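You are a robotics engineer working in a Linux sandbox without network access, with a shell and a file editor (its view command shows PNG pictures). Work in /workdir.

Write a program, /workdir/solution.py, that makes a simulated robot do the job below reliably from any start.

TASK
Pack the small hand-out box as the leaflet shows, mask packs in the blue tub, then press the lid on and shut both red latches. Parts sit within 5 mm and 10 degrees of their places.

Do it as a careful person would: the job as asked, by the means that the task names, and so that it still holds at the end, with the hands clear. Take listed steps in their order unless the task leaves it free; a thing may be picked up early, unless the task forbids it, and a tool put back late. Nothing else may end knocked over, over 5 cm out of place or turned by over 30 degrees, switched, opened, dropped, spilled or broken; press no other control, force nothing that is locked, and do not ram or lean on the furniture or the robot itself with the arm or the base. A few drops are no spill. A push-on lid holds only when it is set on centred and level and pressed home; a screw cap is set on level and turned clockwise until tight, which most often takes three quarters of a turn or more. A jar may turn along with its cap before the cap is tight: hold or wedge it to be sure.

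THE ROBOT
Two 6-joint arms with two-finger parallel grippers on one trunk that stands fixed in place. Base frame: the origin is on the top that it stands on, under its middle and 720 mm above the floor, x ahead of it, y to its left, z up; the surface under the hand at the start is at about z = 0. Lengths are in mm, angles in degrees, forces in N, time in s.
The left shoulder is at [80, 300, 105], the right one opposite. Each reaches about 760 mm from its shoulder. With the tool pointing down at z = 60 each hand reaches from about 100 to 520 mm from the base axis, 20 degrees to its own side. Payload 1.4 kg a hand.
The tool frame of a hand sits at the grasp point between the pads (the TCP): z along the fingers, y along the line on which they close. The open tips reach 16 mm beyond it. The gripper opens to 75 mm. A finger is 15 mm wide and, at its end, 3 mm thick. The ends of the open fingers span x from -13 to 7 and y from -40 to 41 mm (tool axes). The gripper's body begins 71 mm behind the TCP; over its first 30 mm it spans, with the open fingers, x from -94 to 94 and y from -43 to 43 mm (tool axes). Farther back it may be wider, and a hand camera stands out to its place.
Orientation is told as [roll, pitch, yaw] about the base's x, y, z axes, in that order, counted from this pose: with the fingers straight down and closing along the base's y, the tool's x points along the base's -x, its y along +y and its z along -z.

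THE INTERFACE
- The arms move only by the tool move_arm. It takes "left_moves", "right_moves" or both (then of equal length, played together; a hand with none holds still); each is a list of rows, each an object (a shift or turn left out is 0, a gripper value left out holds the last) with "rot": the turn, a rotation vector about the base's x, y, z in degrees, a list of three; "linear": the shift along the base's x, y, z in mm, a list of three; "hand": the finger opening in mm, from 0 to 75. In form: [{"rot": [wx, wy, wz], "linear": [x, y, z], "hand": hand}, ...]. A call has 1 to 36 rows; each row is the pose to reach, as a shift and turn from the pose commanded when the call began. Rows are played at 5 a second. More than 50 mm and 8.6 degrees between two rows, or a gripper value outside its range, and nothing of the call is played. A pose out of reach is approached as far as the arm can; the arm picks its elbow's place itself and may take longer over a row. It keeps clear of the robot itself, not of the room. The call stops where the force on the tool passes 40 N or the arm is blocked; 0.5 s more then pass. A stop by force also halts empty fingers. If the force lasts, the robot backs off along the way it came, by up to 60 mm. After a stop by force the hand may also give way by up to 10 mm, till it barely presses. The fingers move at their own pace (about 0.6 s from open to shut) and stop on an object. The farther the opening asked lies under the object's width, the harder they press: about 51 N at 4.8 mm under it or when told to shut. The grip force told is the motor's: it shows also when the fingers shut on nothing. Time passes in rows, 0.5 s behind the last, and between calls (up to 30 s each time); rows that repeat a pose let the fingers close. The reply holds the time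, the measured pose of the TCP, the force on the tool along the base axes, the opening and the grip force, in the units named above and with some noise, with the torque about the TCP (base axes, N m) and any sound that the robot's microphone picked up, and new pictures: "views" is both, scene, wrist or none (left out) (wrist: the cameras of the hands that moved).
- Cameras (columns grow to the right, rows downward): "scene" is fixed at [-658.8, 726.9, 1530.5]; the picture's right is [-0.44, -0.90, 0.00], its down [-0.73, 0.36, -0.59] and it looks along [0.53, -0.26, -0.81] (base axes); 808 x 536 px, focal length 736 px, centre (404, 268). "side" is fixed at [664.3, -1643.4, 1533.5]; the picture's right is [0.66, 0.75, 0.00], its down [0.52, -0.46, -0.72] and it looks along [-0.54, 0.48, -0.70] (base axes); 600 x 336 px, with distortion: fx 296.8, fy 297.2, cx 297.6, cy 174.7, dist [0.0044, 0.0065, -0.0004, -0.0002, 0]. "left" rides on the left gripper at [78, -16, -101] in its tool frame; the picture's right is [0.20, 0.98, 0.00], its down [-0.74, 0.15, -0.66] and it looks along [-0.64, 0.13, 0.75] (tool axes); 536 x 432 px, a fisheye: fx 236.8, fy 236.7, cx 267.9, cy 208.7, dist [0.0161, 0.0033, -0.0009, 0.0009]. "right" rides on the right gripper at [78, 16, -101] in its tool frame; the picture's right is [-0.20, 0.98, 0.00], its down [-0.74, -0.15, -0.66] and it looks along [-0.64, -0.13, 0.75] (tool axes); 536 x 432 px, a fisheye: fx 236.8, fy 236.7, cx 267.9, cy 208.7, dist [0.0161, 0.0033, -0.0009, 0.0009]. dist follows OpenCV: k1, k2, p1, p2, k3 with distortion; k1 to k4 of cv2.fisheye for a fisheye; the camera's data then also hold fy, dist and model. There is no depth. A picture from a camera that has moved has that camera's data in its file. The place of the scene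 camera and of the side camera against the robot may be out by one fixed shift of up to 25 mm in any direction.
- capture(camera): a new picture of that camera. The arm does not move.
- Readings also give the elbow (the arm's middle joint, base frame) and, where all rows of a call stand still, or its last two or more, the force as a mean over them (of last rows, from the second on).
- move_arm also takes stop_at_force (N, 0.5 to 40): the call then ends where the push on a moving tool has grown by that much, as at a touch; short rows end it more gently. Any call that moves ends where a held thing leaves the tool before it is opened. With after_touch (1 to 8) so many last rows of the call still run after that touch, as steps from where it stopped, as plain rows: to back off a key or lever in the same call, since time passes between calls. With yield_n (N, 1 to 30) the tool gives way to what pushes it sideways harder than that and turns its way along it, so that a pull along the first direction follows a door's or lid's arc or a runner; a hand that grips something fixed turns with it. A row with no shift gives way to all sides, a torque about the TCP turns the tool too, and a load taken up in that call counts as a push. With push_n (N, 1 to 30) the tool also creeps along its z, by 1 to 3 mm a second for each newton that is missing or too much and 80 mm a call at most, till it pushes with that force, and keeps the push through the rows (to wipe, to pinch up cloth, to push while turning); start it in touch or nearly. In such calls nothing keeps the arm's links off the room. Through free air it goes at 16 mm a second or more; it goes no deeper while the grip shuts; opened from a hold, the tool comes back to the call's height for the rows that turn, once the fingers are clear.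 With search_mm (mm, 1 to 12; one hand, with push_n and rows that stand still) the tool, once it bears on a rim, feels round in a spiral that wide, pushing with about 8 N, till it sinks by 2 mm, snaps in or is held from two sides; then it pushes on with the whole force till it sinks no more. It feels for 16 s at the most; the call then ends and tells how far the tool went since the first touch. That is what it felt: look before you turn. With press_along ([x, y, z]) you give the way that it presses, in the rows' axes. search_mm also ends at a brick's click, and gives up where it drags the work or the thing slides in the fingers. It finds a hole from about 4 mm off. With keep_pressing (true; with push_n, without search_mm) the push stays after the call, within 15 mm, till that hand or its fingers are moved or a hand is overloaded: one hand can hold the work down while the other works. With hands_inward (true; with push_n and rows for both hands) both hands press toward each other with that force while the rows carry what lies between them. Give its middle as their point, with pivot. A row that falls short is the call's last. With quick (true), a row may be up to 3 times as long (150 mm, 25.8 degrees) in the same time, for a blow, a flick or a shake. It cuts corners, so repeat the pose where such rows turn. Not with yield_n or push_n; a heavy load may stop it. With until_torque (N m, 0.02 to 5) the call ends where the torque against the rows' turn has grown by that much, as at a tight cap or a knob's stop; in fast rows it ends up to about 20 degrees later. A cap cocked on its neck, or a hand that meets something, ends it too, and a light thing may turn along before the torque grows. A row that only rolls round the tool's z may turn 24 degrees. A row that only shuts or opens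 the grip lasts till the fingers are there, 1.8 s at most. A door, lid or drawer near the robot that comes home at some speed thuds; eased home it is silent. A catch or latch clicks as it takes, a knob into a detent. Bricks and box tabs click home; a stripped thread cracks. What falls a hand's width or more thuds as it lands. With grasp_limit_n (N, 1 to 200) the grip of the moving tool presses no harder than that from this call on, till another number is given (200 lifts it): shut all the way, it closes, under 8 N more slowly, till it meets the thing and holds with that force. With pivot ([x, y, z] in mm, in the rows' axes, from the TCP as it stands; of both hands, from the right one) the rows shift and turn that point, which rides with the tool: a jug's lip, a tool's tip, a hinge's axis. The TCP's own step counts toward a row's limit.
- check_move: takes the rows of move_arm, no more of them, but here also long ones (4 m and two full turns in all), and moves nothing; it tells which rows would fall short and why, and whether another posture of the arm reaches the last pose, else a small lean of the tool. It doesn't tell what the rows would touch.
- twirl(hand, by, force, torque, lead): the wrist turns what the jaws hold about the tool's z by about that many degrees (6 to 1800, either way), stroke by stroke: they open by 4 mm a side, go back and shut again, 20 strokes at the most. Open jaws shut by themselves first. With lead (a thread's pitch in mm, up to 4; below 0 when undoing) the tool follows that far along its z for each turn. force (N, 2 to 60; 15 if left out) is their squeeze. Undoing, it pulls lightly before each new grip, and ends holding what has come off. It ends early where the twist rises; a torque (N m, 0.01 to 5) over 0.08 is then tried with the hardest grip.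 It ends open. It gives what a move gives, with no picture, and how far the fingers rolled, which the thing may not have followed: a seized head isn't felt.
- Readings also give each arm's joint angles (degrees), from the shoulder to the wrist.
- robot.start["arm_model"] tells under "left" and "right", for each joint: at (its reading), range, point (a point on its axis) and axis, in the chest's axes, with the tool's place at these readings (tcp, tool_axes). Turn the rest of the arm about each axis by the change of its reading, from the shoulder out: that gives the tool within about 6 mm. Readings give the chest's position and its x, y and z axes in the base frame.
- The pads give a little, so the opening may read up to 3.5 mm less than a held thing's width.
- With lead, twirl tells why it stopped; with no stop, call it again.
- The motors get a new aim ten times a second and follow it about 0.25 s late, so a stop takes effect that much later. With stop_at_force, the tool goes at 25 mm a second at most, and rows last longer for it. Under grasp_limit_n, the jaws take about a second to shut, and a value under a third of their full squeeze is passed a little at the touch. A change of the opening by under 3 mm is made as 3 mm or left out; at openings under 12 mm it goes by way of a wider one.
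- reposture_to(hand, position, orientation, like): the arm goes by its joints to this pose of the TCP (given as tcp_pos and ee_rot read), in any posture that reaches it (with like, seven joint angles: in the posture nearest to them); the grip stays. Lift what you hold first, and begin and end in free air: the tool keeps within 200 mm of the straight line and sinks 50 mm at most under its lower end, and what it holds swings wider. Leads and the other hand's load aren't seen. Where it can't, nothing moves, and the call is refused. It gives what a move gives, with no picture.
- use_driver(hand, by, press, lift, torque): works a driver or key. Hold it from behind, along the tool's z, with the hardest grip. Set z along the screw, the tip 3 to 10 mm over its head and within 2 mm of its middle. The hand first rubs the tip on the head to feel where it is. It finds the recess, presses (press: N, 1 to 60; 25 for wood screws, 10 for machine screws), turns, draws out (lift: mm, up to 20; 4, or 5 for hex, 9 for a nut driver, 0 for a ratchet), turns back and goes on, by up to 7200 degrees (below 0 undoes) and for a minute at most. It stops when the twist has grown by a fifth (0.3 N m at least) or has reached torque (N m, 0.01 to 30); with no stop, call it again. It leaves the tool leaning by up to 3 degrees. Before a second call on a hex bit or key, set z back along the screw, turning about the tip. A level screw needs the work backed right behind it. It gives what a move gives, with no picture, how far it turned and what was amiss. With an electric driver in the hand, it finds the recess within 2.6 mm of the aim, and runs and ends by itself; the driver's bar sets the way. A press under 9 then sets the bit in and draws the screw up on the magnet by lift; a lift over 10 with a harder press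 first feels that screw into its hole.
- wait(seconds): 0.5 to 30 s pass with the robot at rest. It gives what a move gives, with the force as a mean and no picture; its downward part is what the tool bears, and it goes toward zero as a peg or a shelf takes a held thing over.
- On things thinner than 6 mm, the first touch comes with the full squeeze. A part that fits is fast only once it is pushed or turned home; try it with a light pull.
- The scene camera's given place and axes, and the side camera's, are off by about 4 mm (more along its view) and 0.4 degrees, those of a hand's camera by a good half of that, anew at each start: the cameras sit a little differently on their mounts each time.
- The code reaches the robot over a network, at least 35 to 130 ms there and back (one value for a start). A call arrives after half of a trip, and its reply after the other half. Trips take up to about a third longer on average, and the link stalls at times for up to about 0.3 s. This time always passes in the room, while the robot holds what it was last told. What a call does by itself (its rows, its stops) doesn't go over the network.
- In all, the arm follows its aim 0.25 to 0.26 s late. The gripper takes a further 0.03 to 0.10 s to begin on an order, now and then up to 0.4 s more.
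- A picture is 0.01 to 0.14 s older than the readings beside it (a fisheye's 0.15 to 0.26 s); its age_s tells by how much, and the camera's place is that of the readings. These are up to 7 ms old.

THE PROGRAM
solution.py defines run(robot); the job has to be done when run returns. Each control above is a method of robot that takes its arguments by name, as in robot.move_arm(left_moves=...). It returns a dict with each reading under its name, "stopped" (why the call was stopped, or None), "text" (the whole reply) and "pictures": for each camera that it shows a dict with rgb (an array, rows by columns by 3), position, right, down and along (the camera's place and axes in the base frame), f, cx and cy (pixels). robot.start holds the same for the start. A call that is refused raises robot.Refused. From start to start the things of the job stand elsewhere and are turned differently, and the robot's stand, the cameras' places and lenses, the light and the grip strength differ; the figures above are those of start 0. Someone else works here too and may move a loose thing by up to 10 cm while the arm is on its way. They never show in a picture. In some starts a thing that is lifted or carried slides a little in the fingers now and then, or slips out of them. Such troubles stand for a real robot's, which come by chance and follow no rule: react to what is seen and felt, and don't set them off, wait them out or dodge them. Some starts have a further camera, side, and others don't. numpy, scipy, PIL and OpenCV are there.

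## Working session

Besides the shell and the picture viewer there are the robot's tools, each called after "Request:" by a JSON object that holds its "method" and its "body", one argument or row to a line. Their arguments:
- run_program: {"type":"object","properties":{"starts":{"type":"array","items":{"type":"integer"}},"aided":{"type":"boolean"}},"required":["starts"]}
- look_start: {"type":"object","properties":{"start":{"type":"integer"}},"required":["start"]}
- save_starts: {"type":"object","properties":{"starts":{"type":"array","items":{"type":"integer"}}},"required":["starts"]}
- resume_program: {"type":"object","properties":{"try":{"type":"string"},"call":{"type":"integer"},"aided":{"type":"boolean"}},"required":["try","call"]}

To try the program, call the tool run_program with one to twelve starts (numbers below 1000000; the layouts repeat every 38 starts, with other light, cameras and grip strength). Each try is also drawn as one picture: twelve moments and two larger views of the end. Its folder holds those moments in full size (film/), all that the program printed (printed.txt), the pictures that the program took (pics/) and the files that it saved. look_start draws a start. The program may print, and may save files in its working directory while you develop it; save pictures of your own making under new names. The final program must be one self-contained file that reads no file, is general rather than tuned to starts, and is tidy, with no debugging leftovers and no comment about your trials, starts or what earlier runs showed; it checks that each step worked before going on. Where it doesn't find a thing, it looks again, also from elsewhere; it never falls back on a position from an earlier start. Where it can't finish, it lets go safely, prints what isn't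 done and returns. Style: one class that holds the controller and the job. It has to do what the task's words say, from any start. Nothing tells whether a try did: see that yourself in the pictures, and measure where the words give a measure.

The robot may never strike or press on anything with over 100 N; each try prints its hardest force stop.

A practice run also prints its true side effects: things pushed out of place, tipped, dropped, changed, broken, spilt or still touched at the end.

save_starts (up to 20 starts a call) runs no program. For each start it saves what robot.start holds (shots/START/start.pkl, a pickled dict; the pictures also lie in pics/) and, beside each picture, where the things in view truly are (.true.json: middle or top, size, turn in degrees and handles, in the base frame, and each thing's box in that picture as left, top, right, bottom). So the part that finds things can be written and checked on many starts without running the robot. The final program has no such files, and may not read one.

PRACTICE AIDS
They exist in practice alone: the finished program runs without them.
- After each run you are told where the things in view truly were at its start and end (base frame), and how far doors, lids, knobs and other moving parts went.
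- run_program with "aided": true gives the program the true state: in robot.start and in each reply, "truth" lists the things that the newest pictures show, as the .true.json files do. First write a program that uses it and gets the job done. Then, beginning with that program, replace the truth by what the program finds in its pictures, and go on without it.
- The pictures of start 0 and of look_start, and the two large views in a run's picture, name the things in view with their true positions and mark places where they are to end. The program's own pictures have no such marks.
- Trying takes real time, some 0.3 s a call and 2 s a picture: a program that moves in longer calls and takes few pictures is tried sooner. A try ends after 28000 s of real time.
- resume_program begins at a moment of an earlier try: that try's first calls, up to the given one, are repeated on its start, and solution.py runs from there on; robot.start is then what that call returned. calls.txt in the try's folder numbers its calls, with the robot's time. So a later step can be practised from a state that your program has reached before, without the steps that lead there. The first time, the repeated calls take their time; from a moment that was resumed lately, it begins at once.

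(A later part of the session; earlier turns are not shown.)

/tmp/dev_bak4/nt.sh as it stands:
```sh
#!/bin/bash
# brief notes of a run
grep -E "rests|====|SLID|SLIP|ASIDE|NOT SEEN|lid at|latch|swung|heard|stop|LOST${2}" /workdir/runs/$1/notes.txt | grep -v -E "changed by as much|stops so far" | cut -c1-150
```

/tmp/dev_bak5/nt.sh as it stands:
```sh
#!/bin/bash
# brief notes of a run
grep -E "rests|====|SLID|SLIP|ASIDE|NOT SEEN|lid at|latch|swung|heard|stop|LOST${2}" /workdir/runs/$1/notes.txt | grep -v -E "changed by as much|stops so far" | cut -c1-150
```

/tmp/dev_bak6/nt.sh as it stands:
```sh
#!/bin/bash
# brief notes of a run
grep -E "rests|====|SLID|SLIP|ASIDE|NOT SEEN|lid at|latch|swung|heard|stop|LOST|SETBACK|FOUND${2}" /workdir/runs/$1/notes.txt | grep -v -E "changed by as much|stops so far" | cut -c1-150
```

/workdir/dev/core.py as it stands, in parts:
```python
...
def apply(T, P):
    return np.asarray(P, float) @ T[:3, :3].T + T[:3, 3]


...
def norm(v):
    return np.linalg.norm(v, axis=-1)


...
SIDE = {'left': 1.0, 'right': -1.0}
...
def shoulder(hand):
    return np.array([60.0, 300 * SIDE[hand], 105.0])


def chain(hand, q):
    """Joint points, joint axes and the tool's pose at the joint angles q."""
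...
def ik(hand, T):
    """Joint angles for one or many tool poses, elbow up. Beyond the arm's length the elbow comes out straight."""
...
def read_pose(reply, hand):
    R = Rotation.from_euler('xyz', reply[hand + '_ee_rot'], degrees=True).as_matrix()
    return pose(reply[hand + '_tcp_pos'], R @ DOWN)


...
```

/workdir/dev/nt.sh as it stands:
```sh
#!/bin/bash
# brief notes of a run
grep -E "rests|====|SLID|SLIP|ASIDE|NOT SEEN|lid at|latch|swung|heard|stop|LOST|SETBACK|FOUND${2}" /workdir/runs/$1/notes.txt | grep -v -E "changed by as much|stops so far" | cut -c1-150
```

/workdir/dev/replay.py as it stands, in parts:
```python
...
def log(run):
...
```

Request:
{"method": "run_program", "body": {
  "starts": [48,50,51,53,54,55]
}}

```text
start 48: the program ran to its end; ended at 895 s after 295 calls; force stops 0; side effects: none; picture: runs/029_start48/film.png
truly, at the start (base frame, mm): hand-out box middle [282.0, 183.0, 38.0], turned -96.0 degrees; mask tub middle [539.0, 280.0, 22.0], turned -12.0 degrees; face mask pack middle [330.0, 425.0, 28.0], turned 55.0 degrees; pocket wipes pack middle [191.0, -30.0, 28.0], turned 166.0 degrees; pocket gel bottle middle [487.0, 98.0, 33.0], turned -96.0 degrees; face mask pack middle [160.0, 410.0, 28.0], turned -18.0 degrees; pocket wipes pack middle [438.0, -82.0, 28.0], turned 87.0 degrees; pocket gel bottle middle [190.0, -209.0, 33.0], turned -116.0 degrees; face mask pack middle [246.0, 499.0, 28.0], turned 88.0 degrees; pocket wipes pack middle [374.0, -313.0, 28.0], turned 102.0 degrees; pocket gel bottle middle [184.0, -270.0, 33.0], turned -74.0 degrees; face mask pack middle [234.0, 625.0, 28.0], turned 173.0 degrees; pocket wipes pack middle [496.0, -220.0, 28.0], turned -49.0 degrees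; pocket gel bottle middle [202.0, -108.0, 33.0], turned 30.0 degrees; face mask pack middle [361.0, 630.0, 28.0], turned 38.0 degrees; pocket wipes pack middle [322.0, -93.0, 28.0], turned -4.0 degrees
truly, at the end (base frame, mm): hand-out box middle [279.0, 177.0, 38.0], turned -96.0 degrees; mask tub middle [284.0, 257.0, 26.0], turned 85.0 degrees; face mask pack middle [317.0, 253.0, 36.0], turned -95.0 degrees; pocket wipes pack middle [241.0, 149.0, 32.0], turned 84.0 degrees; pocket gel bottle middle [302.0, 72.0, 37.0], turned -161.0 degrees; face mask pack middle [249.0, 261.0, 36.0], turned -95.0 degrees; pocket wipes pack middle [207.0, 149.0, 32.0], turned 84.0 degrees; pocket gel bottle middle [268.0, 76.0, 37.0], turned -17.0 degrees; face mask pack middle [283.0, 257.0, 36.0], turned -95.0 degrees; pocket wipes pack middle [342.0, 136.0, 32.0], turned -96.0 degrees; pocket gel bottle middle [337.0, 69.0, 37.0], turned -63.0 degrees; face mask pack middle [351.0, 251.0, 36.0], turned 84.0 degrees; pocket wipes pack middle [308.0, 139.0, 32.0], turned 84.0 degrees; pocket gel bottle middle [235.0, 79.0, 37.0], turned 9.0 degrees; face mask pack middle [215.0, 263.0, 36.0], turned -95.0 degrees; pocket wipes pack middle [275.0, 143.0, 32.0], turned 85.0 degrees
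The box is packed and shut.

start 50: the program ran to its end; ended at 1125 s after 381 calls; force stops 0; side effects: none; picture: runs/029_start50/film.png
truly, at the start (base frame, mm): hand-out box middle [295.0, 112.0, 38.0], turned -80.0 degrees; mask tub middle [628.0, 137.0, 22.0], turned 126.0 degrees; face mask pack middle [482.0, 173.0, 28.0], turned 101.0 degrees; pocket wipes pack middle [161.0, -257.0, 28.0], turned 126.0 degrees; pocket gel bottle middle [504.0, -296.0, 33.0], turned -6.0 degrees; face mask pack middle [383.0, 624.0, 28.0], turned 70.0 degrees; pocket wipes pack middle [380.0, -153.0, 28.0], turned 67.0 degrees; pocket gel bottle middle [337.0, -340.0, 33.0], turned -8.0 degrees; face mask pack middle [281.0, 365.0, 28.0], turned 175.0 degrees; pocket wipes pack middle [487.0, -197.0, 28.0], turned -55.0 degrees; pocket gel bottle middle [472.0, 33.0, 33.0], turned -121.0 degrees; face mask pack middle [413.0, 427.0, 28.0], turned -75.0 degrees; pocket wipes pack middle [266.0, -154.0, 28.0], turned 71.0 degrees; pocket gel bottle middle [243.0, -324.0, 33.0], turned -110.0 degrees; face mask pack middle [264.0, 438.0, 28.0], turned -35.0 degrees; pocket wipes pack middle [399.0, -435.0, 28.0], turned 49.0 degrees
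truly, at the end (base frame, mm): hand-out box middle [293.0, 120.0, 38.0], turned -80.0 degrees; mask tub middle [278.0, 199.0, 26.0], turned -80.0 degrees; face mask pack middle [344.0, 212.0, 36.0], turned 100.0 degrees; pocket wipes pack middle [365.0, 101.0, 32.0], turned 100.0 degrees; pocket gel bottle middle [343.0, 25.0, 37.0], turned 95.0 degrees; face mask pack middle [311.0, 204.0, 36.0], turned -80.0 degrees; pocket wipes pack middle [298.0, 86.0, 32.0], turned 100.0 degrees; pocket gel bottle middle [310.0, 19.0, 37.0], turned 104.0 degrees; face mask pack middle [244.0, 192.0, 36.0], turned 100.0 degrees; pocket wipes pack middle [331.0, 92.0, 32.0], turned 100.0 degrees; pocket gel bottle middle [377.0, 29.0, 37.0], turned -171.0 degrees; face mask pack middle [211.0, 187.0, 36.0], turned 100.0 degrees; pocket wipes pack middle [265.0, 80.0, 32.0], turned 99.0 degrees; pocket gel bottle middle [243.0, 7.0, 37.0], turned -1.0 degrees; face mask pack middle [278.0, 199.0, 36.0], turned -79.0 degrees; pocket wipes pack middle [231.0, 75.0, 32.0], turned 99.0 degrees
Setback: a wipes would not go in
Setback: a wipes would not go in
The box is packed and shut.

start 51: the program ran to its end; ended at 1068 s after 347 calls; force stops 0; side effects: none; picture: runs/029_start51/film.png
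truly, at the start (base frame, mm): hand-out box middle [308.0, 212.0, 38.0], turned -87.0 degrees; mask tub middle [575.0, 204.0, 22.0], turned -64.0 degrees; face mask pack middle [206.0, 437.0, 28.0], turned 37.0 degrees; pocket wipes pack middle [445.0, -231.0, 28.0], turned 80.0 degrees; pocket gel bottle middle [503.0, -243.0, 33.0], turned 159.0 degrees; face mask pack middle [371.0, 435.0, 28.0], turned 20.0 degrees; pocket wipes pack middle [494.0, 48.0, 28.0], turned 27.0 degrees; pocket gel bottle middle [191.0, -135.0, 33.0], turned 170.0 degrees; face mask pack middle [288.0, 672.0, 28.0], turned -10.0 degrees; pocket wipes pack middle [327.0, -113.0, 28.0], turned 12.0 degrees; pocket gel bottle middle [369.0, -327.0, 33.0], turned -33.0 degrees; face mask pack middle [216.0, 566.0, 28.0], turned 27.0 degrees; pocket wipes pack middle [164.0, -217.0, 28.0], turned -123.0 degrees; pocket gel bottle middle [509.0, -44.0, 33.0], turned 66.0 degrees; face mask pack middle [373.0, 709.0, 28.0], turned 93.0 degrees; pocket wipes pack middle [430.0, -78.0, 28.0], turned 86.0 degrees
truly, at the end (base frame, mm): hand-out box middle [306.0, 211.0, 38.0], turned -87.0 degrees; mask tub middle [302.0, 291.0, 26.0], turned -87.0 degrees; face mask pack middle [301.0, 291.0, 36.0], turned -87.0 degrees; pocket wipes pack middle [342.0, 178.0, 32.0], turned 94.0 degrees; pocket gel bottle middle [345.0, 109.0, 37.0], turned -128.0 degrees; face mask pack middle [267.0, 288.0, 36.0], turned -87.0 degrees; pocket wipes pack middle [375.0, 183.0, 32.0], turned -87.0 degrees; pocket gel bottle middle [277.0, 107.0, 37.0], turned 154.0 degrees; face mask pack middle [369.0, 294.0, 36.0], turned -87.0 degrees; pocket wipes pack middle [273.0, 176.0, 32.0], turned 93.0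 degrees; pocket gel bottle middle [243.0, 104.0, 37.0], turned 56.0 degrees; face mask pack middle [335.0, 291.0, 36.0], turned -87.0 degrees; pocket wipes pack middle [308.0, 179.0, 32.0], turned -87.0 degrees; pocket gel bottle middle [380.0, 113.0, 37.0], turned 117.0 degrees; face mask pack middle [233.0, 286.0, 36.0], turned -87.0 degrees; pocket wipes pack middle [240.0, 172.0, 32.0], turned 94.0 degrees
Setback: a wipes slipped out of the fingers
The box is packed and shut.

start 53: the program ran to its end; ended at 1032 s after 348 calls; force stops 0; side effects: none; picture: runs/029_start53/film.png
truly, at the start (base frame, mm): hand-out box middle [297.0, 171.0, 38.0], turned -94.0 degrees; mask tub middle [585.0, 365.0, 22.0], turned 94.0 degrees; face mask pack middle [205.0, 659.0, 28.0], turned 15.0 degrees; pocket wipes pack middle [218.0, -106.0, 28.0], turned -140.0 degrees; pocket gel bottle middle [147.0, -239.0, 33.0], turned 61.0 degrees; face mask pack middle [349.0, 447.0, 28.0], turned -8.0 degrees; pocket wipes pack middle [488.0, -2.0, 28.0], turned -127.0 degrees; pocket gel bottle middle [571.0, 165.0, 33.0], turned 147.0 degrees; face mask pack middle [232.0, 402.0, 28.0], turned -44.0 degrees; pocket wipes pack middle [331.0, -163.0, 28.0], turned 8.0 degrees; pocket gel bottle middle [491.0, 138.0, 33.0], turned 81.0 degrees; face mask pack middle [380.0, 391.0, 28.0], turned -8.0 degrees; pocket wipes pack middle [227.0, -357.0, 28.0], turned 174.0 degrees; pocket gel bottle middle [326.0, -97.0, 33.0], turned -84.0 degrees; face mask pack middle [255.0, 573.0, 28.0], turned 121.0 degrees; pocket wipes pack middle [344.0, -337.0, 28.0], turned 32.0 degrees
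truly, at the end (base frame, mm): hand-out box middle [292.0, 164.0, 38.0], turned -94.0 degrees; mask tub middle [296.0, 244.0, 26.0], turned 85.0 degrees; face mask pack middle [363.0, 238.0, 36.0], turned -95.0 degrees; pocket wipes pack middle [255.0, 135.0, 32.0], turned -94.0 degrees; pocket gel bottle middle [217.0, 65.0, 37.0], turned 92.0 degrees; face mask pack middle [295.0, 243.0, 36.0], turned -95.0 degrees; pocket wipes pack middle [223.0, 138.0, 32.0], turned -94.0 degrees; pocket gel bottle middle [352.0, 56.0, 37.0], turned 56.0 degrees; face mask pack middle [227.0, 252.0, 36.0], turned 85.0 degrees; pocket wipes pack middle [289.0, 129.0, 32.0], turned 86.0 degrees; pocket gel bottle middle [250.0, 64.0, 37.0], turned 3.0 degrees; face mask pack middle [329.0, 239.0, 36.0], turned -95.0 degrees; pocket wipes pack middle [357.0, 128.0, 32.0], turned -94.0 degrees; pocket gel bottle middle [284.0, 61.0, 37.0], turned -31.0 degrees; face mask pack middle [261.0, 248.0, 36.0], turned -95.0 degrees; pocket wipes pack middle [323.0, 130.0, 32.0], turned 86.0 degrees
Setback: a wipes would not go in
The box is packed and shut.

start 54: the program ran to its end; ended at 1015 s after 334 calls; force stops 0; side effects: none; picture: runs/029_start54/film.png
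truly, at the start (base frame, mm): hand-out box middle [316.0, 125.0, 38.0], turned -104.0 degrees; mask tub middle [569.0, 137.0, 22.0], turned 178.0 degrees; face mask pack middle [358.0, 344.0, 28.0], turned -3.0 degrees; pocket wipes pack middle [453.0, -180.0, 28.0], turned -70.0 degrees; pocket gel bottle middle [535.0, -34.0, 33.0], turned -101.0 degrees; face mask pack middle [408.0, 469.0, 28.0], turned 69.0 degrees; pocket wipes pack middle [343.0, -185.0, 28.0], turned 15.0 degrees; pocket gel bottle middle [520.0, -224.0, 33.0], turned 117.0 degrees; face mask pack middle [139.0, 416.0, 28.0], turned -48.0 degrees; pocket wipes pack middle [498.0, -97.0, 28.0], turned -3.0 degrees; pocket gel bottle middle [536.0, -366.0, 33.0], turned -76.0 degrees; face mask pack middle [378.0, 623.0, 28.0], turned 30.0 degrees; pocket wipes pack middle [432.0, -295.0, 28.0], turned -20.0 degrees; pocket gel bottle middle [164.0, -116.0, 33.0], turned 70.0 degrees; face mask pack middle [267.0, 443.0, 28.0], turned 28.0 degrees; pocket wipes pack middle [265.0, -337.0, 28.0], turned -54.0 degrees
truly, at the end (base frame, mm): hand-out box middle [315.0, 128.0, 38.0], turned -105.0 degrees; mask tub middle [335.0, 206.0, 26.0], turned -106.0 degrees; face mask pack middle [269.0, 226.0, 36.0], turned -106.0 degrees; pocket wipes pack middle [239.0, 112.0, 32.0], turned 74.0 degrees; pocket gel bottle middle [355.0, 10.0, 37.0], turned -54.0 degrees; face mask pack middle [334.0, 206.0, 36.0], turned -106.0 degrees; pocket wipes pack middle [273.0, 103.0, 32.0], turned 74.0 degrees; pocket gel bottle middle [289.0, 29.0, 37.0], turned -164.0 degrees; face mask pack middle [367.0, 197.0, 36.0], turned 74.0 degrees; pocket wipes pack middle [340.0, 85.0, 32.0], turned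 75.0 degrees; pocket gel bottle middle [320.0, 21.0, 37.0], turned 0.0 degrees; face mask pack middle [400.0, 187.0, 36.0], turned -106.0 degrees; pocket wipes pack middle [305.0, 94.0, 32.0], turned 75.0 degrees; pocket gel bottle middle [255.0, 38.0, 37.0], turned 40.0 degrees; face mask pack middle [301.0, 215.0, 36.0], turned -106.0 degrees; pocket wipes pack middle [372.0, 80.0, 32.0], turned 75.0 degrees
The box is packed and shut.

start 55: the program ran to its end; ended at 952 s after 317 calls; force stops 0; side effects: none; picture: runs/029_start55/film.png
truly, at the start (base frame, mm): hand-out box middle [334.0, -9.0, 38.0], turned -99.0 degrees; mask tub middle [602.0, 55.0, 22.0], turned -121.0 degrees; face mask pack middle [357.0, 246.0, 28.0], turned 108.0 degrees; pocket wipes pack middle [237.0, -522.0, 28.0], turned -164.0 degrees; pocket gel bottle middle [543.0, -77.0, 33.0], turned 162.0 degrees; face mask pack middle [190.0, 219.0, 28.0], turned -6.0 degrees; pocket wipes pack middle [410.0, -298.0, 28.0], turned 32.0 degrees; pocket gel bottle middle [520.0, -199.0, 33.0], turned -159.0 degrees; face mask pack middle [340.0, 386.0, 28.0], turned 170.0 degrees; pocket wipes pack middle [514.0, -384.0, 28.0], turned -118.0 degrees; pocket gel bottle middle [377.0, -222.0, 33.0], turned 22.0 degrees; face mask pack middle [367.0, 475.0, 28.0], turned -108.0 degrees; pocket wipes pack middle [301.0, -413.0, 28.0], turned -177.0 degrees; pocket gel bottle middle [246.0, -310.0, 33.0], turned 151.0 degrees; face mask pack middle [205.0, 487.0, 28.0], turned 148.0 degrees; pocket wipes pack middle [443.0, -510.0, 28.0], turned 85.0 degrees
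truly, at the end (base frame, mm): hand-out box middle [333.0, -9.0, 38.0], turned -99.0 degrees; mask tub middle [347.0, 71.0, 26.0], turned 81.0 degrees; face mask pack middle [381.0, 64.0, 36.0], turned 81.0 degrees; pocket wipes pack middle [360.0, -49.0, 32.0], turned -99.0 degrees; pocket gel bottle middle [384.0, -123.0, 37.0], turned 138.0 degrees; face mask pack middle [414.0, 59.0, 36.0], turned 81.0 degrees; pocket wipes pack middle [327.0, -41.0, 32.0], turned 81.0 degrees; pocket gel bottle middle [316.0, -111.0, 37.0], turned -81.0 degrees; face mask pack middle [312.0, 76.0, 36.0], turned 81.0 degrees; pocket wipes pack middle [394.0, -51.0, 32.0], turned -99.0 degrees; pocket gel bottle middle [248.0, -101.0, 37.0], turned 88.0 degrees; face mask pack middle [346.0, 70.0, 36.0], turned 80.0 degrees; pocket wipes pack middle [294.0, -35.0, 32.0], turned -99.0 degrees; pocket gel bottle middle [282.0, -106.0, 37.0], turned -126.0 degrees; face mask pack middle [279.0, 83.0, 36.0], turned 81.0 degrees; pocket wipes pack middle [260.0, -29.0, 32.0], turned -99.0 degrees
The box is packed and shut.
```

```bash
cd /workdir/dev; ls ../runs/029_start50; for r in 50 53 51; do echo == $r; ./nt.sh 029_start$r '|slant|down 1' | grep -B12 -A6 SETBACK | cut -c1-130| head -60; done
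```

```text
calls.txt
ck
film
film.png
log.pkl
look
notes.txt
pics
printed.txt
snap
solution.py
== 50
162 515 ==== wipes right 3.4 lean 0 at [ 0.  0. 47.] [ 165.4 -255.7] -> [33.3 68.   4. ] 
166 529 stop ["row 4 (row 4: the arm would meet the robot's body; short by 5.0 mm and 0.0 degrees) [ 0.7 -0.3 22.1 -0.2  0.2 -0.1]
167 530 stop ["row 2 (row 2: the arm would meet the robot's body; short by 3.0 mm and 0.0 degrees) [ 0.6 -0.1 22.1 -0.2 -0.1  0.4]
168 531 stop ["row 2 (row 2: the arm would meet the robot's body; short by 3.0 mm and 0.0 degrees) [ 0.4 -0.1 21.6 -0.3 -0.1  0.5]
169 533 ==== wipes left 4.7 lean 12 at [-17.   0.  47.] [ 164.6 -255.2] -> [33.3 68.   4. ] 
175 554    slant -1.0 12
179 568    down 14.0 [-1.8 -2.1 15.9 -0.3 -0.  -0.6]
185 580 rests [-1.7  0.5 11.4] 14.0 False ([-1, -16, 34], 0.97, 61)
185 580 ==== wipes left 5.0 lean 0 at [-17.   0.  47.] [368.7  86.4] -> [33.3 68.   4. ] 
191 594    slant -1.0 12
195 607    down 14.0 [ 0.4  0.2 16.   0.1 -0.4  0.3]
200 618    in hand [-12.1  -0.   -5.3  -0.1 -14.9  -0.1] 20.6 SLID
200 618 SETBACK a wipes would not go in
207 639 rests [ 81.2 102.   -3.9] 38.3 False ([14], 0.75, 47)
207 639 ==== wipes left 6.3 lean 0 at [ 0.  0. 47.] [451.  195.6] -> [33.3 68.   4. ] 
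213 653    slant -1.0 12
217 668    down 14.0 [ 0.5 -0.4 15.2 -0.2 -0.1 -0.2]
222 679    in hand [ -9.    0.   -0.8   0.1 -10.    0.2] 20.6 SLID
222 679    slant -1.0 12
224 688    in hand [-5.9  0.1 -3.1 -0.1 -6.5  0.3] 20.6 SLID
229 699    down 14.0 [-1.5  4.8 18.1  1.4 -0.2 -0.2]
234 710    in hand [-1.8  0.3 -4.6 -0.2 -1.1  0.4] 20.6 SLID
234 710 SETBACK a wipes would not go in
239 726 rests [78.5 98.  -3.5] 19.5 False ([8], 0.62, 77)
239 726 ==== wipes left 6.9 lean 0 at [ 0.  0. 47.] [446.3 199.9] -> [33.3 68.   4. ] 
244 739    slant -1.0 12
248 752    down 14.0 [-0.2 -0.3 15.7 -0.2 -0.1 -0.3]
253 762 rests [-0.8  1.2  0.2] 0.6 True ([33, -20, -7], 0.96, 53)
253 762 ==== bottle right 1.7 lean 0 at [ 0.  0. 58.] [ 340.9 -336. ] -> [103.2   0.    4. ] 
== 53
96 317 ==== wipes left 1.6 lean 0 at [ 0.  0. 47.] [ 221.1 -109.5] -> [ 33.3 -34.    4. ] 
102 336    slant -1.0 12
106 349    down 14.0 [-1.1 -1.7 14.7 -0.2 -0.1 -0.3]
111 360 rests [0.  2.5 0.4] 1.7 True ([45, -36, -9], 0.92, 84)
111 360 ==== wipes right 2.3 lean 0 at [ 0.  0. 47.] [ 334. -165.] -> [33.3 -0.   4. ] 
117 381    slant -1.0 12
121 395    down 14.0 [-0.7 -0.7 15.6  0.1 -0.1  0.1]
126 406 rests [-0.1 -1.6  0.4] 1.6 True ([37, -24, -7], 0.98, 57)
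126 406 ==== wipes right 2.5 lean 0 at [ 0.  0. 47.] [ 348.1 -338.8] -> [ 33.3 -68.    4. ] 
131 421    slant -1.0 12
135 436    down 14.0 [-0.  -0.8 10.5 -0.2  0.  -0.1]
140 447    in hand [-7.  -0.5  5.1  0.4 -8.7 -0.5] 20.5 SLID
140 447 SETBACK a wipes would not go in
147 466 rests [-99.4 -97.4  -3.5] 34.1 False ([13], 0.64, 53)
147 466 ==== wipes left 2.1 lean 0 at [ 0.  0. 47.] [128.2  41.9] -> [33.3 34.   4. ] 
153 488    slant -1.0 12
157 501    down 14.0 [ 0.1 -0.6 15.5 -0.4 -0.1 -0.1]
162 512 rests [-0.6  1.8  0.3] 1.2 True ([32, -23, -13], 0.96, 51)
162 512 ==== wipes right 3.1 lean 0 at [-17.   0.  47.] [490.1  -3.4] -> [ 33.3 -68.    4. ] 
== 51
113 378 ==== wipes right 2.1 lean 0 at [ 0.  0. 47.] [ 330.5 -114.6] -> [ 33.3 -34.    4. ] 
119 399    slant -1.0 12
124 414    down 14.0 [-0.5  1.4 17.   0.5 -0.3  0.3]
129 425 rests [0.2 1.4 0.5] 1.3 True ([48, -23, -18], 0.92, 92)
129 425 ==== wipes right 2.8 lean 0 at [ 0.  0. 47.] [432.8 -79.2] -> [ 33.3 -68.    4. ] 
134 440    slant -1.0 12
138 453    down 14.0 [ 0.3  1.  14.6  0.2 -0.1  0. ]
143 464 rests [ 1.6 -1.1  0.6] 1.3 True ([17, -35, -18], 0.6, 85)
143 464 ==== wipes left 2.7 lean 0 at [ 0.  0. 47.] [496.9  46.3] -> [33.3  0.   4. ] 
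149 484    slant -1.0 12
150 487 stop stopped in row 8 (left hand): the held thing left the tool; the commanded pose is now [ 152.6 -109.6    7.2    6.    
151 489 SLIPPED wipes [466.   78.5 160.1] set()
151 489 SETBACK a wipes slipped out of the fingers
156 FOUND wipes [520.4  22.5  10.5] [0.0, -1.0, 0.0] 179 []
156 514 ==== wipes left 3.0 lean 0 at [ 0.  0. 47.] [ 168.  -218.1] -> [33.3  0.   4. ] 
161 533    slant -1.0 12
163 543 look [ 0.1 -0.  -0.   0.   0.  -0. ] bo0.74/181 wi*0.30/51 wi0.30/33 LOST
165 548    down 14.0 [ 0.6  0.4 13.6 -0.2 -0.4 -0.1]
170 558 rests [-0.2  1.8  0.2] 1.0 True ([39, -25, -11], 0.97, 58)
```

```bash
cd /workdir/dev; sed -n '/^162 515 ====/,/^253 762 rests/p' ../runs/029_start50/notes.txt | cut -c1-170 | grep -v "line"; echo; sed -n '/^126 406 ====/,/^140 447 SETBACK/p' ../runs/029_start53/notes.txt | cut -c1-170
```

```text
162 515 ==== wipes right 3.4 lean 0 at [ 0.  0. 47.] [ 165.4 -255.7] -> [33.3 68.   4. ] 
163 522 look [ 0.1 -0.  -0.  -0.  -0.   0. ]  
164 525 look [ 0. -0. -0.  0. -0.  0.]  
164 525    over [ 0.5  0.6  1.   0.4  0.  -0.4]
166 529 stop ["row 4 (row 4: the arm would meet the robot's body; short by 5.0 mm and 0.0 degrees) [ 0.7 -0.3 22.1 -0.2  0.2 -0.1] [1.2, -0.6, 2.5]
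166 529    at [ 0.3 -0.3 22.1 -0.2  0.2 -0.1]
167 530 stop ["row 2 (row 2: the arm would meet the robot's body; short by 3.0 mm and 0.0 degrees) [ 0.6 -0.1 22.1 -0.2 -0.1  0.4] [2.1, 0.3, 1.5]
167 530    at [ 0.3 -0.1 22.1 -0.2 -0.1  0.4]
168 531 stop ["row 2 (row 2: the arm would meet the robot's body; short by 3.0 mm and 0.0 degrees) [ 0.4 -0.1 21.6 -0.3 -0.1  0.5] [1.3, -1.4, 1.8]
168 531    at [ 0.1 -0.1 21.6 -0.3 -0.1  0.5]
169 533 ==== wipes left 4.7 lean 12 at [-17.   0.  47.] [ 164.6 -255.2] -> [33.3 68.   4. ] 
171 544 look [-0. -0. -0.  0. -0.  0.]  
172 547 look [-0.1 -0.  -0.  -0.  -0.  -0. ]  
172 547    over [-0.7 -2.7  1.1 -0.7  0.1  0.3]
174 552    at [ 0.  -0.1  0.4  0.2  0.2 -0.2]
175 554 grip 20.6 32.0
175 554    slant -1.0 12
176 559 look [ 0.   0.1 -0.  -0.   0.   0. ] bo0.83/148 wi*0.80/30 wi0.56/46 
176 559    in hand [-1.5  0.  -2.2 -0.2 -1.1 -0.2] 20.6 
177 563 look [-0.1 -0.  -0.   0.  -0.   0. ] bo0.90/144 wi*0.80/30 
177 563    in hand [-0.1  0.   0.1 -0.1  0.   0.1] 20.6 
177 563    over [ 1.9  0.  42.1 -0.  -0.5  0.1]
179 568    down 14.0 [-1.8 -2.1 15.9 -0.3 -0.  -0.6]
180 570    leant [ 1.8  3.3 -2.1 -0.   0.1  0.3]
181 573    leant [ 1.3 -0.3  4.7 -2.1 -1.3 -0.8]
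182 575 stop stopped in row 7 (left hand): the force on the tool changed by as much as was asked;  [-0.8  5.1 11.   0.7 -0.3 -0.3] [-1.7, 1.5, -2.6]
182 575    down -4 [-0.7  5.8  7.   0.7 -0.3 -0.3]
183 576 stop stopped in row 5 (left hand): the force on the tool changed by as much as was asked;  [-0.9  6.3  9.4  1.3  0.3  0.3] [0.4, -0.4, -0.1]
183 576    down -4 [-1.2  7.6  5.3  1.3  0.3  0.3]
185 580 look [ 0.1 -0.   0.1  0.   0.  -0. ] bo0.70/166 wi0.55/56 
185 580 rests [-1.7  0.5 11.4] 14.0 False ([-1, -16, 34], 0.97, 61)
185 580 ==== wipes left 5.0 lean 0 at [-17.   0.  47.] [368.7  86.4] -> [33.3 68.   4. ] 
186 583 look [-0.2  0.   0.  -0.  -0.1 -0. ] bo0.77/137 wi0.44/60 wi0.57/54 
187 586 look [-0.1  0.   0.  -0.  -0.  -0. ] bo0.83/131 wi0.58/35 wi0.56/55 
187 586    over [ 0.2 -1.6  0.  -0.3  0.5  0.3]
189 591    at [ 1.2  0.3  2.7 -0.  -0.6 -0.3]
190 593    at [-0.2  1.3 -1.   0.1 -0.2 -0.3]
191 594 grip 20.6 27.9
191 594    slant -1.0 12
192 598 look [ 0.2  0.1 -0.  -0.1  0.1  0. ] bo0.84/144 wi*0.83/25 wi0.55/50 
192 598    in hand [-1.3 -0.3 -2.1  0.1 -0.9 -0.2] 20.6 
193 602 look [-0.  0.  0. -0. -0. -0.] bo0.83/120 wi0.57/49 wi*0.70/25 
193 602    in hand [-0.1  0.1 -0.1 -0.1  0.1  0. ] 20.6 
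193 602    over [ 1.  -0.5 39.3 -0.1 -0.2 -0.3]
195 607    down 14.0 [ 0.4  0.2 16.   0.1 -0.4  0.3]
196 609    leant [ 1.2  3.3 -2.7 -0.   0.2  0.7]
197 611    leant [-0.6  3.2  3.  -1.2 -0.3 -0.9]
198 613 stop stopped in row 7 (left hand): the force on the tool changed by as much as was asked;  [-1.5  8.6 12.5  1.6 -0.1 -0.3] [-0.3, 0.6, 2.9]
198 613    down -4 [-1.6  9.8  8.3  1.5 -0.1 -0.3]
199 615 stop stopped in row 6 (left hand): the force on the tool changed by as much as was asked;  [-1.3  9.4 12.7  1.3 -0.2 -0.1] [1.0, -0.3, 2.5]
199 615    down -4 [-1.2 10.4  8.5  1.3 -0.2 -0.1]
200 618 look [ 0.1  0.1 -0.1 -0.   0.   0. ] bo0.81/146 wi*0.94/18 wi0.52/49 
200 618    in hand [-12.1  -0.   -5.3  -0.1 -14.9  -0.1] 20.6 SLID
200 618 SETBACK a wipes would not go in
203 632 stop stopped in row 12 (left hand): the force on the tool changed by as much as was asked; [-0.1 -1.1 10.2 -0.4 -0.3  0.1] [-6.3, 1.5, -2.2]
203 632    down -4 [ 0.1 -1.5  6.1 -0.4 -0.4  0.1]
204 633 stop stopped in row 5 (left hand): the force on the tool changed by as much as was asked;  [ 3.1 -2.1 10.  -0.5 -0.4  0.1] [-6.5, 1.8, -2.2]
204 633    down -4 [ 3.4 -2.6  5.9 -0.5 -0.4  0.1]
205 635 stop stopped in row 5 (left hand): the force on the tool changed by as much as was asked;  [ 3.5 -2.  10.  -0.5 -0.4  0.1] [-5.6, 0.6, -1.6]
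205 635    down -4 [ 3.8 -2.5  5.9 -0.5 -0.4  0.1]
207 639 look [-0.  -0.   0.1 -0.  -0.  -0. ] bo0.72/154 tu0.90/102 
207 639 rests [ 81.2 102.   -3.9] 38.3 False ([14], 0.75, 47)
207 639 ==== wipes left 6.3 lean 0 at [ 0.  0. 47.] [451.  195.6] -> [33.3 68.   4. ] 
208 642 look [-0.1 -0.1  0.1  0.  -0.  -0. ] bo0.70/137 
209 645 look [-0.2 -0.1 -0.   0.1 -0.1 -0. ] bo0.76/141 
209 645    over [-0.3  2.1 -3.2  1.1 -0.  -0.3]
211 650    at [-0.   0.2  2.8 -0.2 -0.3  0.4]
212 651    at [-0.  -0.4 -0.8 -0.1  0.1  0.2]
213 653 grip 20.6 31.6
213 653    slant -1.0 12
214 660 look [ 0.   0.1 -0.  -0.   0.  -0. ] bo0.83/149 wi*0.82/33 wi0.52/54 
214 660    in hand [-0.9 -0.1  0.3 -0.  -0.5 -0.1] 20.6 
215 664 look [-0.  0.  0. -0.  0. -0.] bo0.86/145 wi0.58/64 wi*0.72/32 wi0.60/63 
215 664    in hand [ 0.1  0.   0.6 -0.   0.4  0. ] 20.6 
215 664    over [ 0.3 -0.7 38.   0.3 -0.1 -0.2]
217 668    down 14.0 [ 0.5 -0.4 15.2 -0.2 -0.1 -0.2]
218 670    leant [-0.2  3.  -1.2 -0.2 -0.   0.2]
219 673    leant [ 2.  -0.6  3.7 -1.8 -0.9 -1.1]
220 674 stop stopped in row 5 (left hand): the force on the tool changed by as much as was asked;  [ 1.   3.6 20.  -0.4 -0.5  0. ] [-4.2, 2.9, -2.1]
220 674    down -4 [ 1.3  3.2 16.1 -0.4 -0.4  0. ]
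221 676 stop stopped in row 6 (left hand): the force on the tool changed by as much as was asked;  [ 0.9  3.9 16.9  0.3 -0.  -0.1] [-4.1, 3.5, -1.5]
221 676    down -4 [ 0.8  4.1 13.   0.3 -0.  -0.1]
222 679 look [ 0.1  0.   0.1 -0.   0.1 -0. ] bo0.84/153 wi*0.88/28 wi0.54/55 wi0.55/50 
222 679    in hand [ -9.    0.   -0.8   0.1 -10.    0.2] 20.6 SLID
222 679    slant -1.0 12
223 683 look [ 0.1 -0.  -0.   0.   0.  -0. ] bo0.84/156 wi*0.73/28 wi0.48/50 wi0.53/49 
223 683    in hand [-0.1  0.  -0.1 -0.  -0.3  0. ] 20.6 
224 688 look [-0.1  0.   0.1 -0.  -0.  -0. ] bo0.87/135 wi*0.83/30 wi0.57/57 
224 688    in hand [-5.9  0.1 -3.1 -0.1 -6.5  0.3] 20.6 SLID
224 688    over [ 2.2 -8.  46.4 -6.8 -2.3 -0.1]
229 699 stop stopped in row 8 (left hand): the force on the tool changed by as much as was asked;  [-1.7  3.7  4.1  1.4 -0.1 -0.2] [-0.6, 1.5, -0.8]
229 699    down 14.0 [-1.5  4.8 18.1  1.4 -0.2 -0.2]
230 701 stop stopped in row 5 (left hand): the force on the tool changed by as much as was asked;  [-0.3 -3.1  3.8  0.2 -0.6  0.3] [1.7, -2.1, 4.1]
230 701    leant [-0.4  1.   3.8  0.2 -0.6  0.3]
231 703    leant [-1.3  2.6  2.7 -1.2  0.3 -0.5]
232 705 stop stopped in row 8 (left hand): the force on the tool changed by as much as was asked;  [-0.3  5.4 14.3  0.9  0.1 -0.2] [-4.3, 4.5, -1.4]
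232 705    down -4 [-0.4  6.2 10.5  0.9  0.1 -0.2]
233 707 stop stopped in row 5 (left hand): the force on the tool changed by as much as was asked;  [-0.1  5.5 14.3  0.9  0.1 -0.1] [-3.8, 1.3, 0.9]
233 707    down -4 [-0.2  6.3 10.5  0.9  0.1 -0.1]
234 710 look [0.1 0.1 0.2 0.1 0.1 0. ] bo0.73/203 wi*0.88/31 wi0.48/44 
234 710    in hand [-1.8  0.3 -4.6 -0.2 -1.1  0.4] 20.6 SLID
234 710 SETBACK a wipes would not go in
237 722 stop stopped in row 14 (left hand): the force on the tool changed by as much as was asked; [ 0.4  0.2  4.6  0.   0.2 -0.2] [-6.0, 2.6, -2.1]
237 722    down -4 [ 0.2  0.3  0.6  0.   0.2 -0.2]
239 726 look [ 0.   0.1 -0.  -0.   0.   0. ] bo0.90/160 wi0.54/51 
239 726 rests [78.5 98.  -3.5] 19.5 False ([8], 0.62, 77)
239 726 ==== wipes left 6.9 lean 0 at [ 0.  0. 47.] [446.3 199.9] -> [33.3 68.   4. ] 
240 729 look [-0.3 -0.  -0.1 -0.  -0.1  0. ] bo0.84/155 
241 732 look [-0.2  0.  -0.1 -0.  -0.1  0. ] bo0.80/159 
241 732    over [ 0.  -0.4  1.6 -0.5  0.1  0.2]
243 737    at [ 0.8 -0.5  0.4 -0.1 -0.3 -0. ]
244 739 grip 20.6 31.6
244 739    slant -1.0 12
245 743 look [ 0.  -0.   0.1  0.   0.  -0. ] bo0.85/158 wi*0.83/35 wi0.56/54 
245 743    in hand [ 0.3 -0.1  1.2  0.1  0.1  0. ] 20.6 
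246 746 look [ 0.  0.  0. -0.  0. -0.] bo0.88/147 wi0.58/59 wi*0.83/36 
246 746    in hand [-0.3  0.1  1.  -0.1 -0.5  0.1] 20.6 
246 746    over [ 0.6 -0.7 39.9 -0.1 -0.3 -0.4]
248 752    down 14.0 [-0.2 -0.3 15.7 -0.2 -0.1 -0.3]
249 754    leant [ 1.4 -0.5 -1.6 -1.   0.   0.6]
250 756    leant [ 2.1  1.3  1.1 -1.5 -0.7 -0.8]
251 758 stop stopped in row 10 (left hand): the force on the tool changed by as much as was asked; [-1.1  0.2  2.9  0.2  0.1 -0.4] [-0.7, 0.6, 1.4]
251 758    down -4 [-1.2  0.4 -1.1  0.2  0.1 -0.4]
253 762 look [ 0.1  0.1  0.2 -0.1  0.1  0. ] bo0.65/178 wi0.49/64 wi0.53/63 
253 762 rests [-0.8  1.2  0.2] 0.6 True ([33, -20, -7], 0.96, 53)

126 406 ==== wipes right 2.5 lean 0 at [ 0.  0. 47.] [ 348.1 -338.8] -> [ 33.3 -68.    4. ] 
127 412 look [ 0.1 -0.  -0.1  0.   0.  -0. ]  
128 414 look [-0.   0.1 -0.  -0.  -0.   0. ]  
128 414    over [ 0.4  0.2  0.2 -0.5 -0.3 -0.5]
129 417    line [-0.2 -0.7  0.1  0.1 -0.1  0. ]
130 420    at [ 1.1 -0.1  0.4  0.3  0.   0.3]
131 421 grip 20.5 28.6
131 421    slant -1.0 12
132 427 look [ 0.   0.   0.1 -0.   0.   0. ] bo0.77/234 wi*0.74/33 
132 427    in hand [-0.6  0.1  1.   0.1 -0.4  0.2] 20.5 
133 431 look [ 0.   0.   0.1 -0.1 -0.   0. ] bo0.75/275 wi*0.71/43 
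133 431    in hand [ 0.5 -0.2 -0.8 -0.   0.3 -0.2] 20.5 
133 431    over [ 0.3 -0.3 39.1 -0.3  0.   0.4]
134 433    line [ 1.1  0.1  0.  -0.1  0.2 -0.1]
135 436    down 14.0 [-0.  -0.8 10.5 -0.2  0.  -0.1]
136 438    leant [-0.2 -1.8  0.4  0.  -0.1 -0.2]
137 440    leant [ 1.8  1.6  5.9  2.4 -0.4  0.1]
138 442 stop stopped in row 5 (right hand): the force on the tool changed by as much as was asked; [ 1.6 -1.7 23.9  2.  -0.5  0. ] [3.2, 5.5, 4.7]
138 442    down -4 [ 1.8  0.1 20.1  2.  -0.5  0. ]
139 443 stop stopped in row 6 (right hand): the force on the tool changed by as much as was asked; [ 1.1 -1.9 22.2  1.8 -0.5 -0.2] [-2.3, -5.5, -2.1]
139 443    down -4 [ 1.4 -0.3 18.4  1.8 -0.5 -0.2]
140 447 look [-0.   0.1  0.1 -0.  -0.   0. ] bo0.81/217 wi*0.70/34 
140 447    in hand [-7.  -0.5  5.1  0.4 -8.7 -0.5] 20.5 SLID
140 447 SETBACK a wipes would not go in
```

```bash
cd /workdir/dev; ./nt.sh 029_start51 | sed -n '/^156 FOUND/,/==== bottle/p'; cat lk.py; for r in 48 50 51 53 54 55; do echo == $r; grep -E "stop |LOST|NOT SEEN|room" ../runs/029_start$r/notes.txt | grep -v "changed by as much" | cut -c1-140; done
```

```text
156 FOUND wipes [520.4  22.5  10.5] [0.0, -1.0, 0.0] 179 []
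156 514 ==== wipes left 3.0 lean 0 at [ 0.  0. 47.] [ 168.  -218.1] -> [33.3  0.   4. ] 
163 543 look [ 0.1 -0.  -0.   0.   0.  -0. ] bo0.74/181 wi*0.30/51 wi0.30/33 LOST
170 558 rests [-0.2  1.8  0.2] 1.0 True ([39, -25, -11], 0.97, 58)
175 FOUND wipes [520.3  22.4  10.5] [0.0, -1.0, -0.0] 179 []
175 582 ==== wipes right 4.3 lean 0 at [-17.   0.  47.] [ 448.6 -232.7] -> [33.3 34.   4. ] 
190 631 rests [-0.2 -1.2  0.4] 1.0 True ([39, -23, -8], 0.96, 61)
190 631 ==== pick wipes left 4.7 lean 0 at [-28.   0.  28.] [ 0.2 -1.  -0. ] [519.7  22.   10.5]
196 654 ==== pass 5.3 [32.  0. 47.] -0.2 [334.   12.1 159. ] [0.4 0.5 0.8]
197 658    in hand [-1.6 -0.1 -7.9  0.1  0.7  0.1] 55.4 SLID
198 663 look [-0.  0.  0. -0. -0. -0.] bo0.31/127 ma0.00/20 ma0.30/21 wi0.00/20 wi0.00/22 wi0.51/65 LOSTLOSTLOSTLOST
199 667 look [-0.  0.  0. -0.  0.  0.] bo0.38/129 tu0.10/14 ma0.03/21 ma0.14/22 wi0.00/20 wi0.01/23 LOSTLOSTLOSTLOSTLOST
212 703 rests [  29.2 -258.6   -3.5] 27.9 False ([20], 0.76, 52)
212 703 ==== wipes left 2.7 lean 0 at [ 0.  0. 47.] [409.9 -78.2] -> [33.3 68.   4. ] 
228 747 rests [-0.8  2.3  0.1] 1.0 True ([36, -25, -11], 0.96, 57)
228 747 ==== bottle left 1.6 lean 0 at [ 0.  0. 58.] [ 195.1 -136.5] -> [103.2 -34.    4. ] 
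from replay import *
run=sys.argv[1]; L=log(run); ims=[]; names=sys.argv[2].split(',')
for n in names:
    f=glob.glob(f'{folder(run)}/look/{int(n):03d}.jpg') if n[0]!='+' else []
    if f: im=cv2.imread(f[0])[:,:,::-1]
    else:
        im=cv2.resize(list(filled(L[int(n)][2])['pictures'].values())[0]['rgb'][:304],None,fx=1.5,fy=1.5,interpolation=cv2.INTER_CUBIC); im=(255*(im/255.)**0.7).astype(np.uint8)
    ims.append(im)
sheet(ims,labels=names)
== 48
== 50
81 282 look [ 0.1  0.   0.1  0.   0.1 -0. ] tu0.30/17 li0.91/241 LOST
166 529 stop ["row 4 (row 4: the arm would meet the robot's body; short by 5.0 mm and 0.0 degrees) [ 0.7 -0.3 22.1 -0.2  0.2 -0.1] [1.2, -0.
167 530 stop ["row 2 (row 2: the arm would meet the robot's body; short by 3.0 mm and 0.0 degrees) [ 0.6 -0.1 22.1 -0.2 -0.1  0.4] [2.1, 0.3
168 531 stop ["row 2 (row 2: the arm would meet the robot's body; short by 3.0 mm and 0.0 degrees) [ 0.4 -0.1 21.6 -0.3 -0.1  0.5] [1.3, -1.
== 51
21 95 look [ 0.  -0.3  0.1  0.1  0.  -0.1] tu0.78/184 li0.87/185 ma0.12/30 LOST
150 487 stop stopped in row 8 (left hand): the held thing left the tool; the commanded pose is now [ 152.6 -109.6    7.2    6.    12.4   94.
163 543 look [ 0.1 -0.  -0.   0.   0.  -0. ] bo0.74/181 wi*0.30/51 wi0.30/33 LOST
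198 663 look [-0.  0.  0. -0. -0. -0.] bo0.31/127 ma0.00/20 ma0.30/21 wi0.00/20 wi0.00/22 wi0.51/65 LOSTLOSTLOSTLOST
199 667 look [-0.  0.  0. -0.  0.  0.] bo0.38/129 tu0.10/14 ma0.03/21 ma0.14/22 wi0.00/20 wi0.01/23 LOSTLOSTLOSTLOSTLOST
== 53
182 572 stop ["row 4 (row 4: the arm would meet the robot's body; short by 5.0 mm and 0.0 degrees) [ 0.5 -4.1 20.9 -0.3 -0.4  0.4] [0.9, -2.
183 574 stop ["row 3 (row 3: the arm would meet the robot's body; short by 6.0 mm and 0.0 degrees) [ 0.6 -4.1 20.9 -0.3 -0.5  0.4] [1.1, -1.
184 575 stop ["row 3 (row 3: the arm would meet the robot's body; short by 6.0 mm and 0.0 degrees) [ 0.8 -4.7 20.  -0.3 -0.6  0.3] [0.7, -0.
189 588 stop ["row 4 (row 4: the arm would meet the robot's body; short by 6.0 mm and 0.0 degrees) [-0.  -3.9 22.5  0.2 -0.1  0.2] [1.2, -2.
190 589 stop ["row 2 (row 2: the arm would meet the robot's body; short by 3.0 mm and 0.0 degrees) [-0.  -3.9 22.5  0.2 -0.1  0.2] [0.6, -2.
191 590 stop ["row 3 (row 3: the arm would meet the robot's body; short by 6.0 mm and 0.0 degrees) [-0.1 -3.8 22.4  0.2 -0.1  0.2] [1.5, -1.
== 54
33 131 look [ 0.1 -0.1 -0.1  0.   0.   0. ] tu0.17/29 LOST
100 338 look [-0.  -0.2  0.1  0.1 -0.   0. ] bo0.79/155 wi0.28/26 LOST
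== 55
21 95 look [-0.3  0.1 -0.1 -0.  -0.1 -0.1] bo0.69/103 tu0.86/130 li0.03/17 LOST
52 208 look [ 0.   0.1 -0.1 -0.   0.  -0. ] li0.05/43 LOST
241 750 look [ 0.1 -0.1 -0.   0.   0.1  0. ] wi0.29/24 li0.64/153 LOST
```

```bash
cd /workdir/dev; cat replay.py; cat > t43.py <<'E'
from replay import *
import os
runs=[os.path.basename(f) for f in sorted(glob.glob('/workdir/runs/02[1-9]_*')+glob.glob('/workdir/runs/03*'))]
stops,ok=[],[]
for run in runs:
    try: L=log(run)
    except Exception as e: continue
    for n,(name,kw,r) in L.items():
        for hand in SIDE:
            if hand+'_moves' not in kw: continue
            T=read_pose(r,hand); q=ik(hand,T); pts,_,_=chain(hand,q)
            cam=apply(T,(80,0,-103)); s=shoulder(hand)
            def seg(p,a,b): f=np.clip((p-a)@(b-a)/norm(b-a)**2,0,1); return norm(p-a-f*(b-a))
            d=[seg(cam,s*(1,1,0),s),seg(cam,pts[1],pts[2]),seg(cam,pts[2],pts[3]),seg(apply(T,(-90,0,-65)),s*(1,1,0),s),seg(apply(T,(-90,0,-65)),pts[1],pts[2]),seg(pts[4],pts[1],pts[2]),seg(cam,np.array([-35.,0,0]),np.array([-35.,0,700]))]
            row=(run,n,hand,T[:3,3].round(),np.round(d),q.round())
            if "robot's body" in r['text'] or 'meet' in r['text'] and 'other arm' not in r['text']: stops.append(row)
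            else: ok.append(row)
for s in stops: print(*s)
D=np.array([o[4] for o in ok]); print(len(D)); print(np.sort(D,0)[:12])
E
python3 t43.py
```

```text
from devrun import *
import glob, sys
def sheet(ims, name='a', cols=2, labels=None):
    ims=[np.ascontiguousarray(i) for i in ims]
    if labels is not None:
        for i,l in zip(ims,labels): cv2.putText(i,str(l),(4,18),0,0.55,(255,255,0),2)
    while len(ims)%cols: ims.append(np.zeros_like(ims[0]))
    cv2.imwrite('/workdir/v/'+name+'.png',np.vstack([np.hstack(ims[i:i+cols]) for i in range(0,len(ims),cols)])[:,:,::-1])
def folder(run): return glob.glob(f'/workdir/runs/{run}')[0]
def log(run):
    out={}; files=sorted(f for f in glob.glob(folder(run)+'/pics/*.png') if os.path.basename(f)[:3]!='000' and ('left' in f or 'right' in f))
    files.sort(key=lambda f:int(os.path.basename(f).split('_')[0]))
    with open(folder(run)+'/log.pkl','rb') as f:
        while True:
            try: n,name,kw,r=pickle.load(f)
            except EOFError: break
            out[n]=(name,kw,r)
    need=[p for n in out for c,p in sorted(out[n][2]['pictures'].items()) if c in SIDE]
    for p,f in zip(need[::-1],files[::-1]): p['file']=f
    return out
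def filled(r):
    return dict(r,pictures={c:dict(p,rgb=cv2.imread(p['file'])[:,:,::-1]) for c,p in r['pictures'].items() if 'file' in p})
LOUD=[]
class Done(Exception): pass
class Fake:
    Refused=KeyError; steps=99
    def __init__(s,run,at,until,looked=None):
        s.L,s.calls,s.until,s.cb=log(run),at,until,looked
    def __getattr__(s,name):
        def call(**kw):
            s.calls+=1
            if s.calls>s.until or s.calls not in s.L: raise Done
            return filled(s.L[s.calls][2])
        return call
    def checkpoint(s,job): pass
    def found(s,job,shots): pass
    def write(s,*w):
        if LOUD: print(*w)
    def looked(s,job,shot):
        if s.cb: s.cb(job,shot)
def job_at(run,call,looked=None,until=None):
    at=max(int(os.path.basename(f)[:-4]) for f in glob.glob(folder(run)+'/ck/*.pkl') if int(os.path.basename(f)[:-4])<=call)
    job=Packer.__new__(Packer); job.__dict__.update(load(folder(run)+'/ck/%03d.pkl'%at),robot=Fake(run,at,until or call,looked))
    return job
def rerun(run,call,until,looked=None):
    job=job_at(run,call,looked,until)
    try: job.run()
    except Done: pass
    return job

_L={}
def snap(run,n):
    """scene as it was when picture n came in, and the shots"""
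    if run not in _L: _L[run]=log(run)
    st=load(folder(run)+'/snap/%03d.pkl'%n); r=filled(_L[run][n][2])
    return st['scene'],[st['scene'].shot(h,r) for h in r['pictures'] if h in SIDE]
021_start0 60 left [122. 424. 117.] [ 88.  60. 154. 227. 209. 197. 345.] [-62. -39. 132.  68.  90.  -4.]
021_start0 62 left [122. 423. 117.] [ 87.  59. 154. 225. 208. 197. 344.] [-62. -40. 132.  68.  90.  -4.]
021_start0 64 left [121. 424. 117.] [ 89.  60. 154. 227. 209. 197. 345.] [-62. -39. 132.  68.  90.  -4.]
029_start50 166 right [ 160. -254.   73.] [146. 133. 200. 148. 134. 155. 210.] [ 33. -39. 141.  77. 110.  88.]
029_start50 167 right [ 160. -254.   73.] [146. 132. 200. 148. 134. 155. 210.] [ 33. -40. 141.  77. 110.  88.]
029_start50 168 right [ 160. -254.   73.] [145. 132. 200. 147. 133. 155. 210.] [ 33. -40. 141.  77. 110.  88.]
029_start53 182 right [ 243. -362.   74.] [ 92.  73. 187. 254. 236. 194. 397.] [-34. -29. 139.  49.  66. -22.]
029_start53 183 right [ 243. -362.   74.] [ 92.  73. 187. 254. 236. 194. 397.] [-34. -29. 139.  49.  66. -22.]
029_start53 184 right [ 244. -362.   73.] [ 92.  73. 188. 254. 236. 194. 397.] [-34. -29. 140.  49.  66. -22.]
029_start53 189 right [ 243. -362.   75.] [ 92.  74. 187. 255. 236. 196. 397.] [-34. -28. 139.  50.  66. -22.]
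029_start53 190 right [ 243. -362.   75.] [ 92.  74. 187. 255. 236. 196. 397.] [-34. -28. 139.  50.  66. -22.]
029_start53 191 right [ 243. -362.   75.] [ 92.  73. 187. 255. 236. 195. 397.] [-34. -28. 139.  50.  66. -22.]
5283
[[ 84.  64.  73. 123. 104.  99. 103.]
 [ 95.  76.  86. 123. 106. 100. 107.]
 [ 95.  77.  87. 123. 111. 101. 107.]
 [ 96.  77.  88. 129. 116. 101. 108.]
 [ 96.  77.  89. 133. 122. 101. 109.]
 [ 97.  77.  89. 133. 123. 104. 109.]
 [ 97.  78. 107. 140. 130. 108. 110.]
 [104.  79. 110. 141. 134. 109. 110.]
 [104.  79. 110. 150. 136. 110. 111.]
 [104.  80. 112. 151. 137. 110. 111.]
 [104.  83. 116. 151. 138. 111. 111.]
 [104.  83. 116. 151. 138. 113. 111.]]
```

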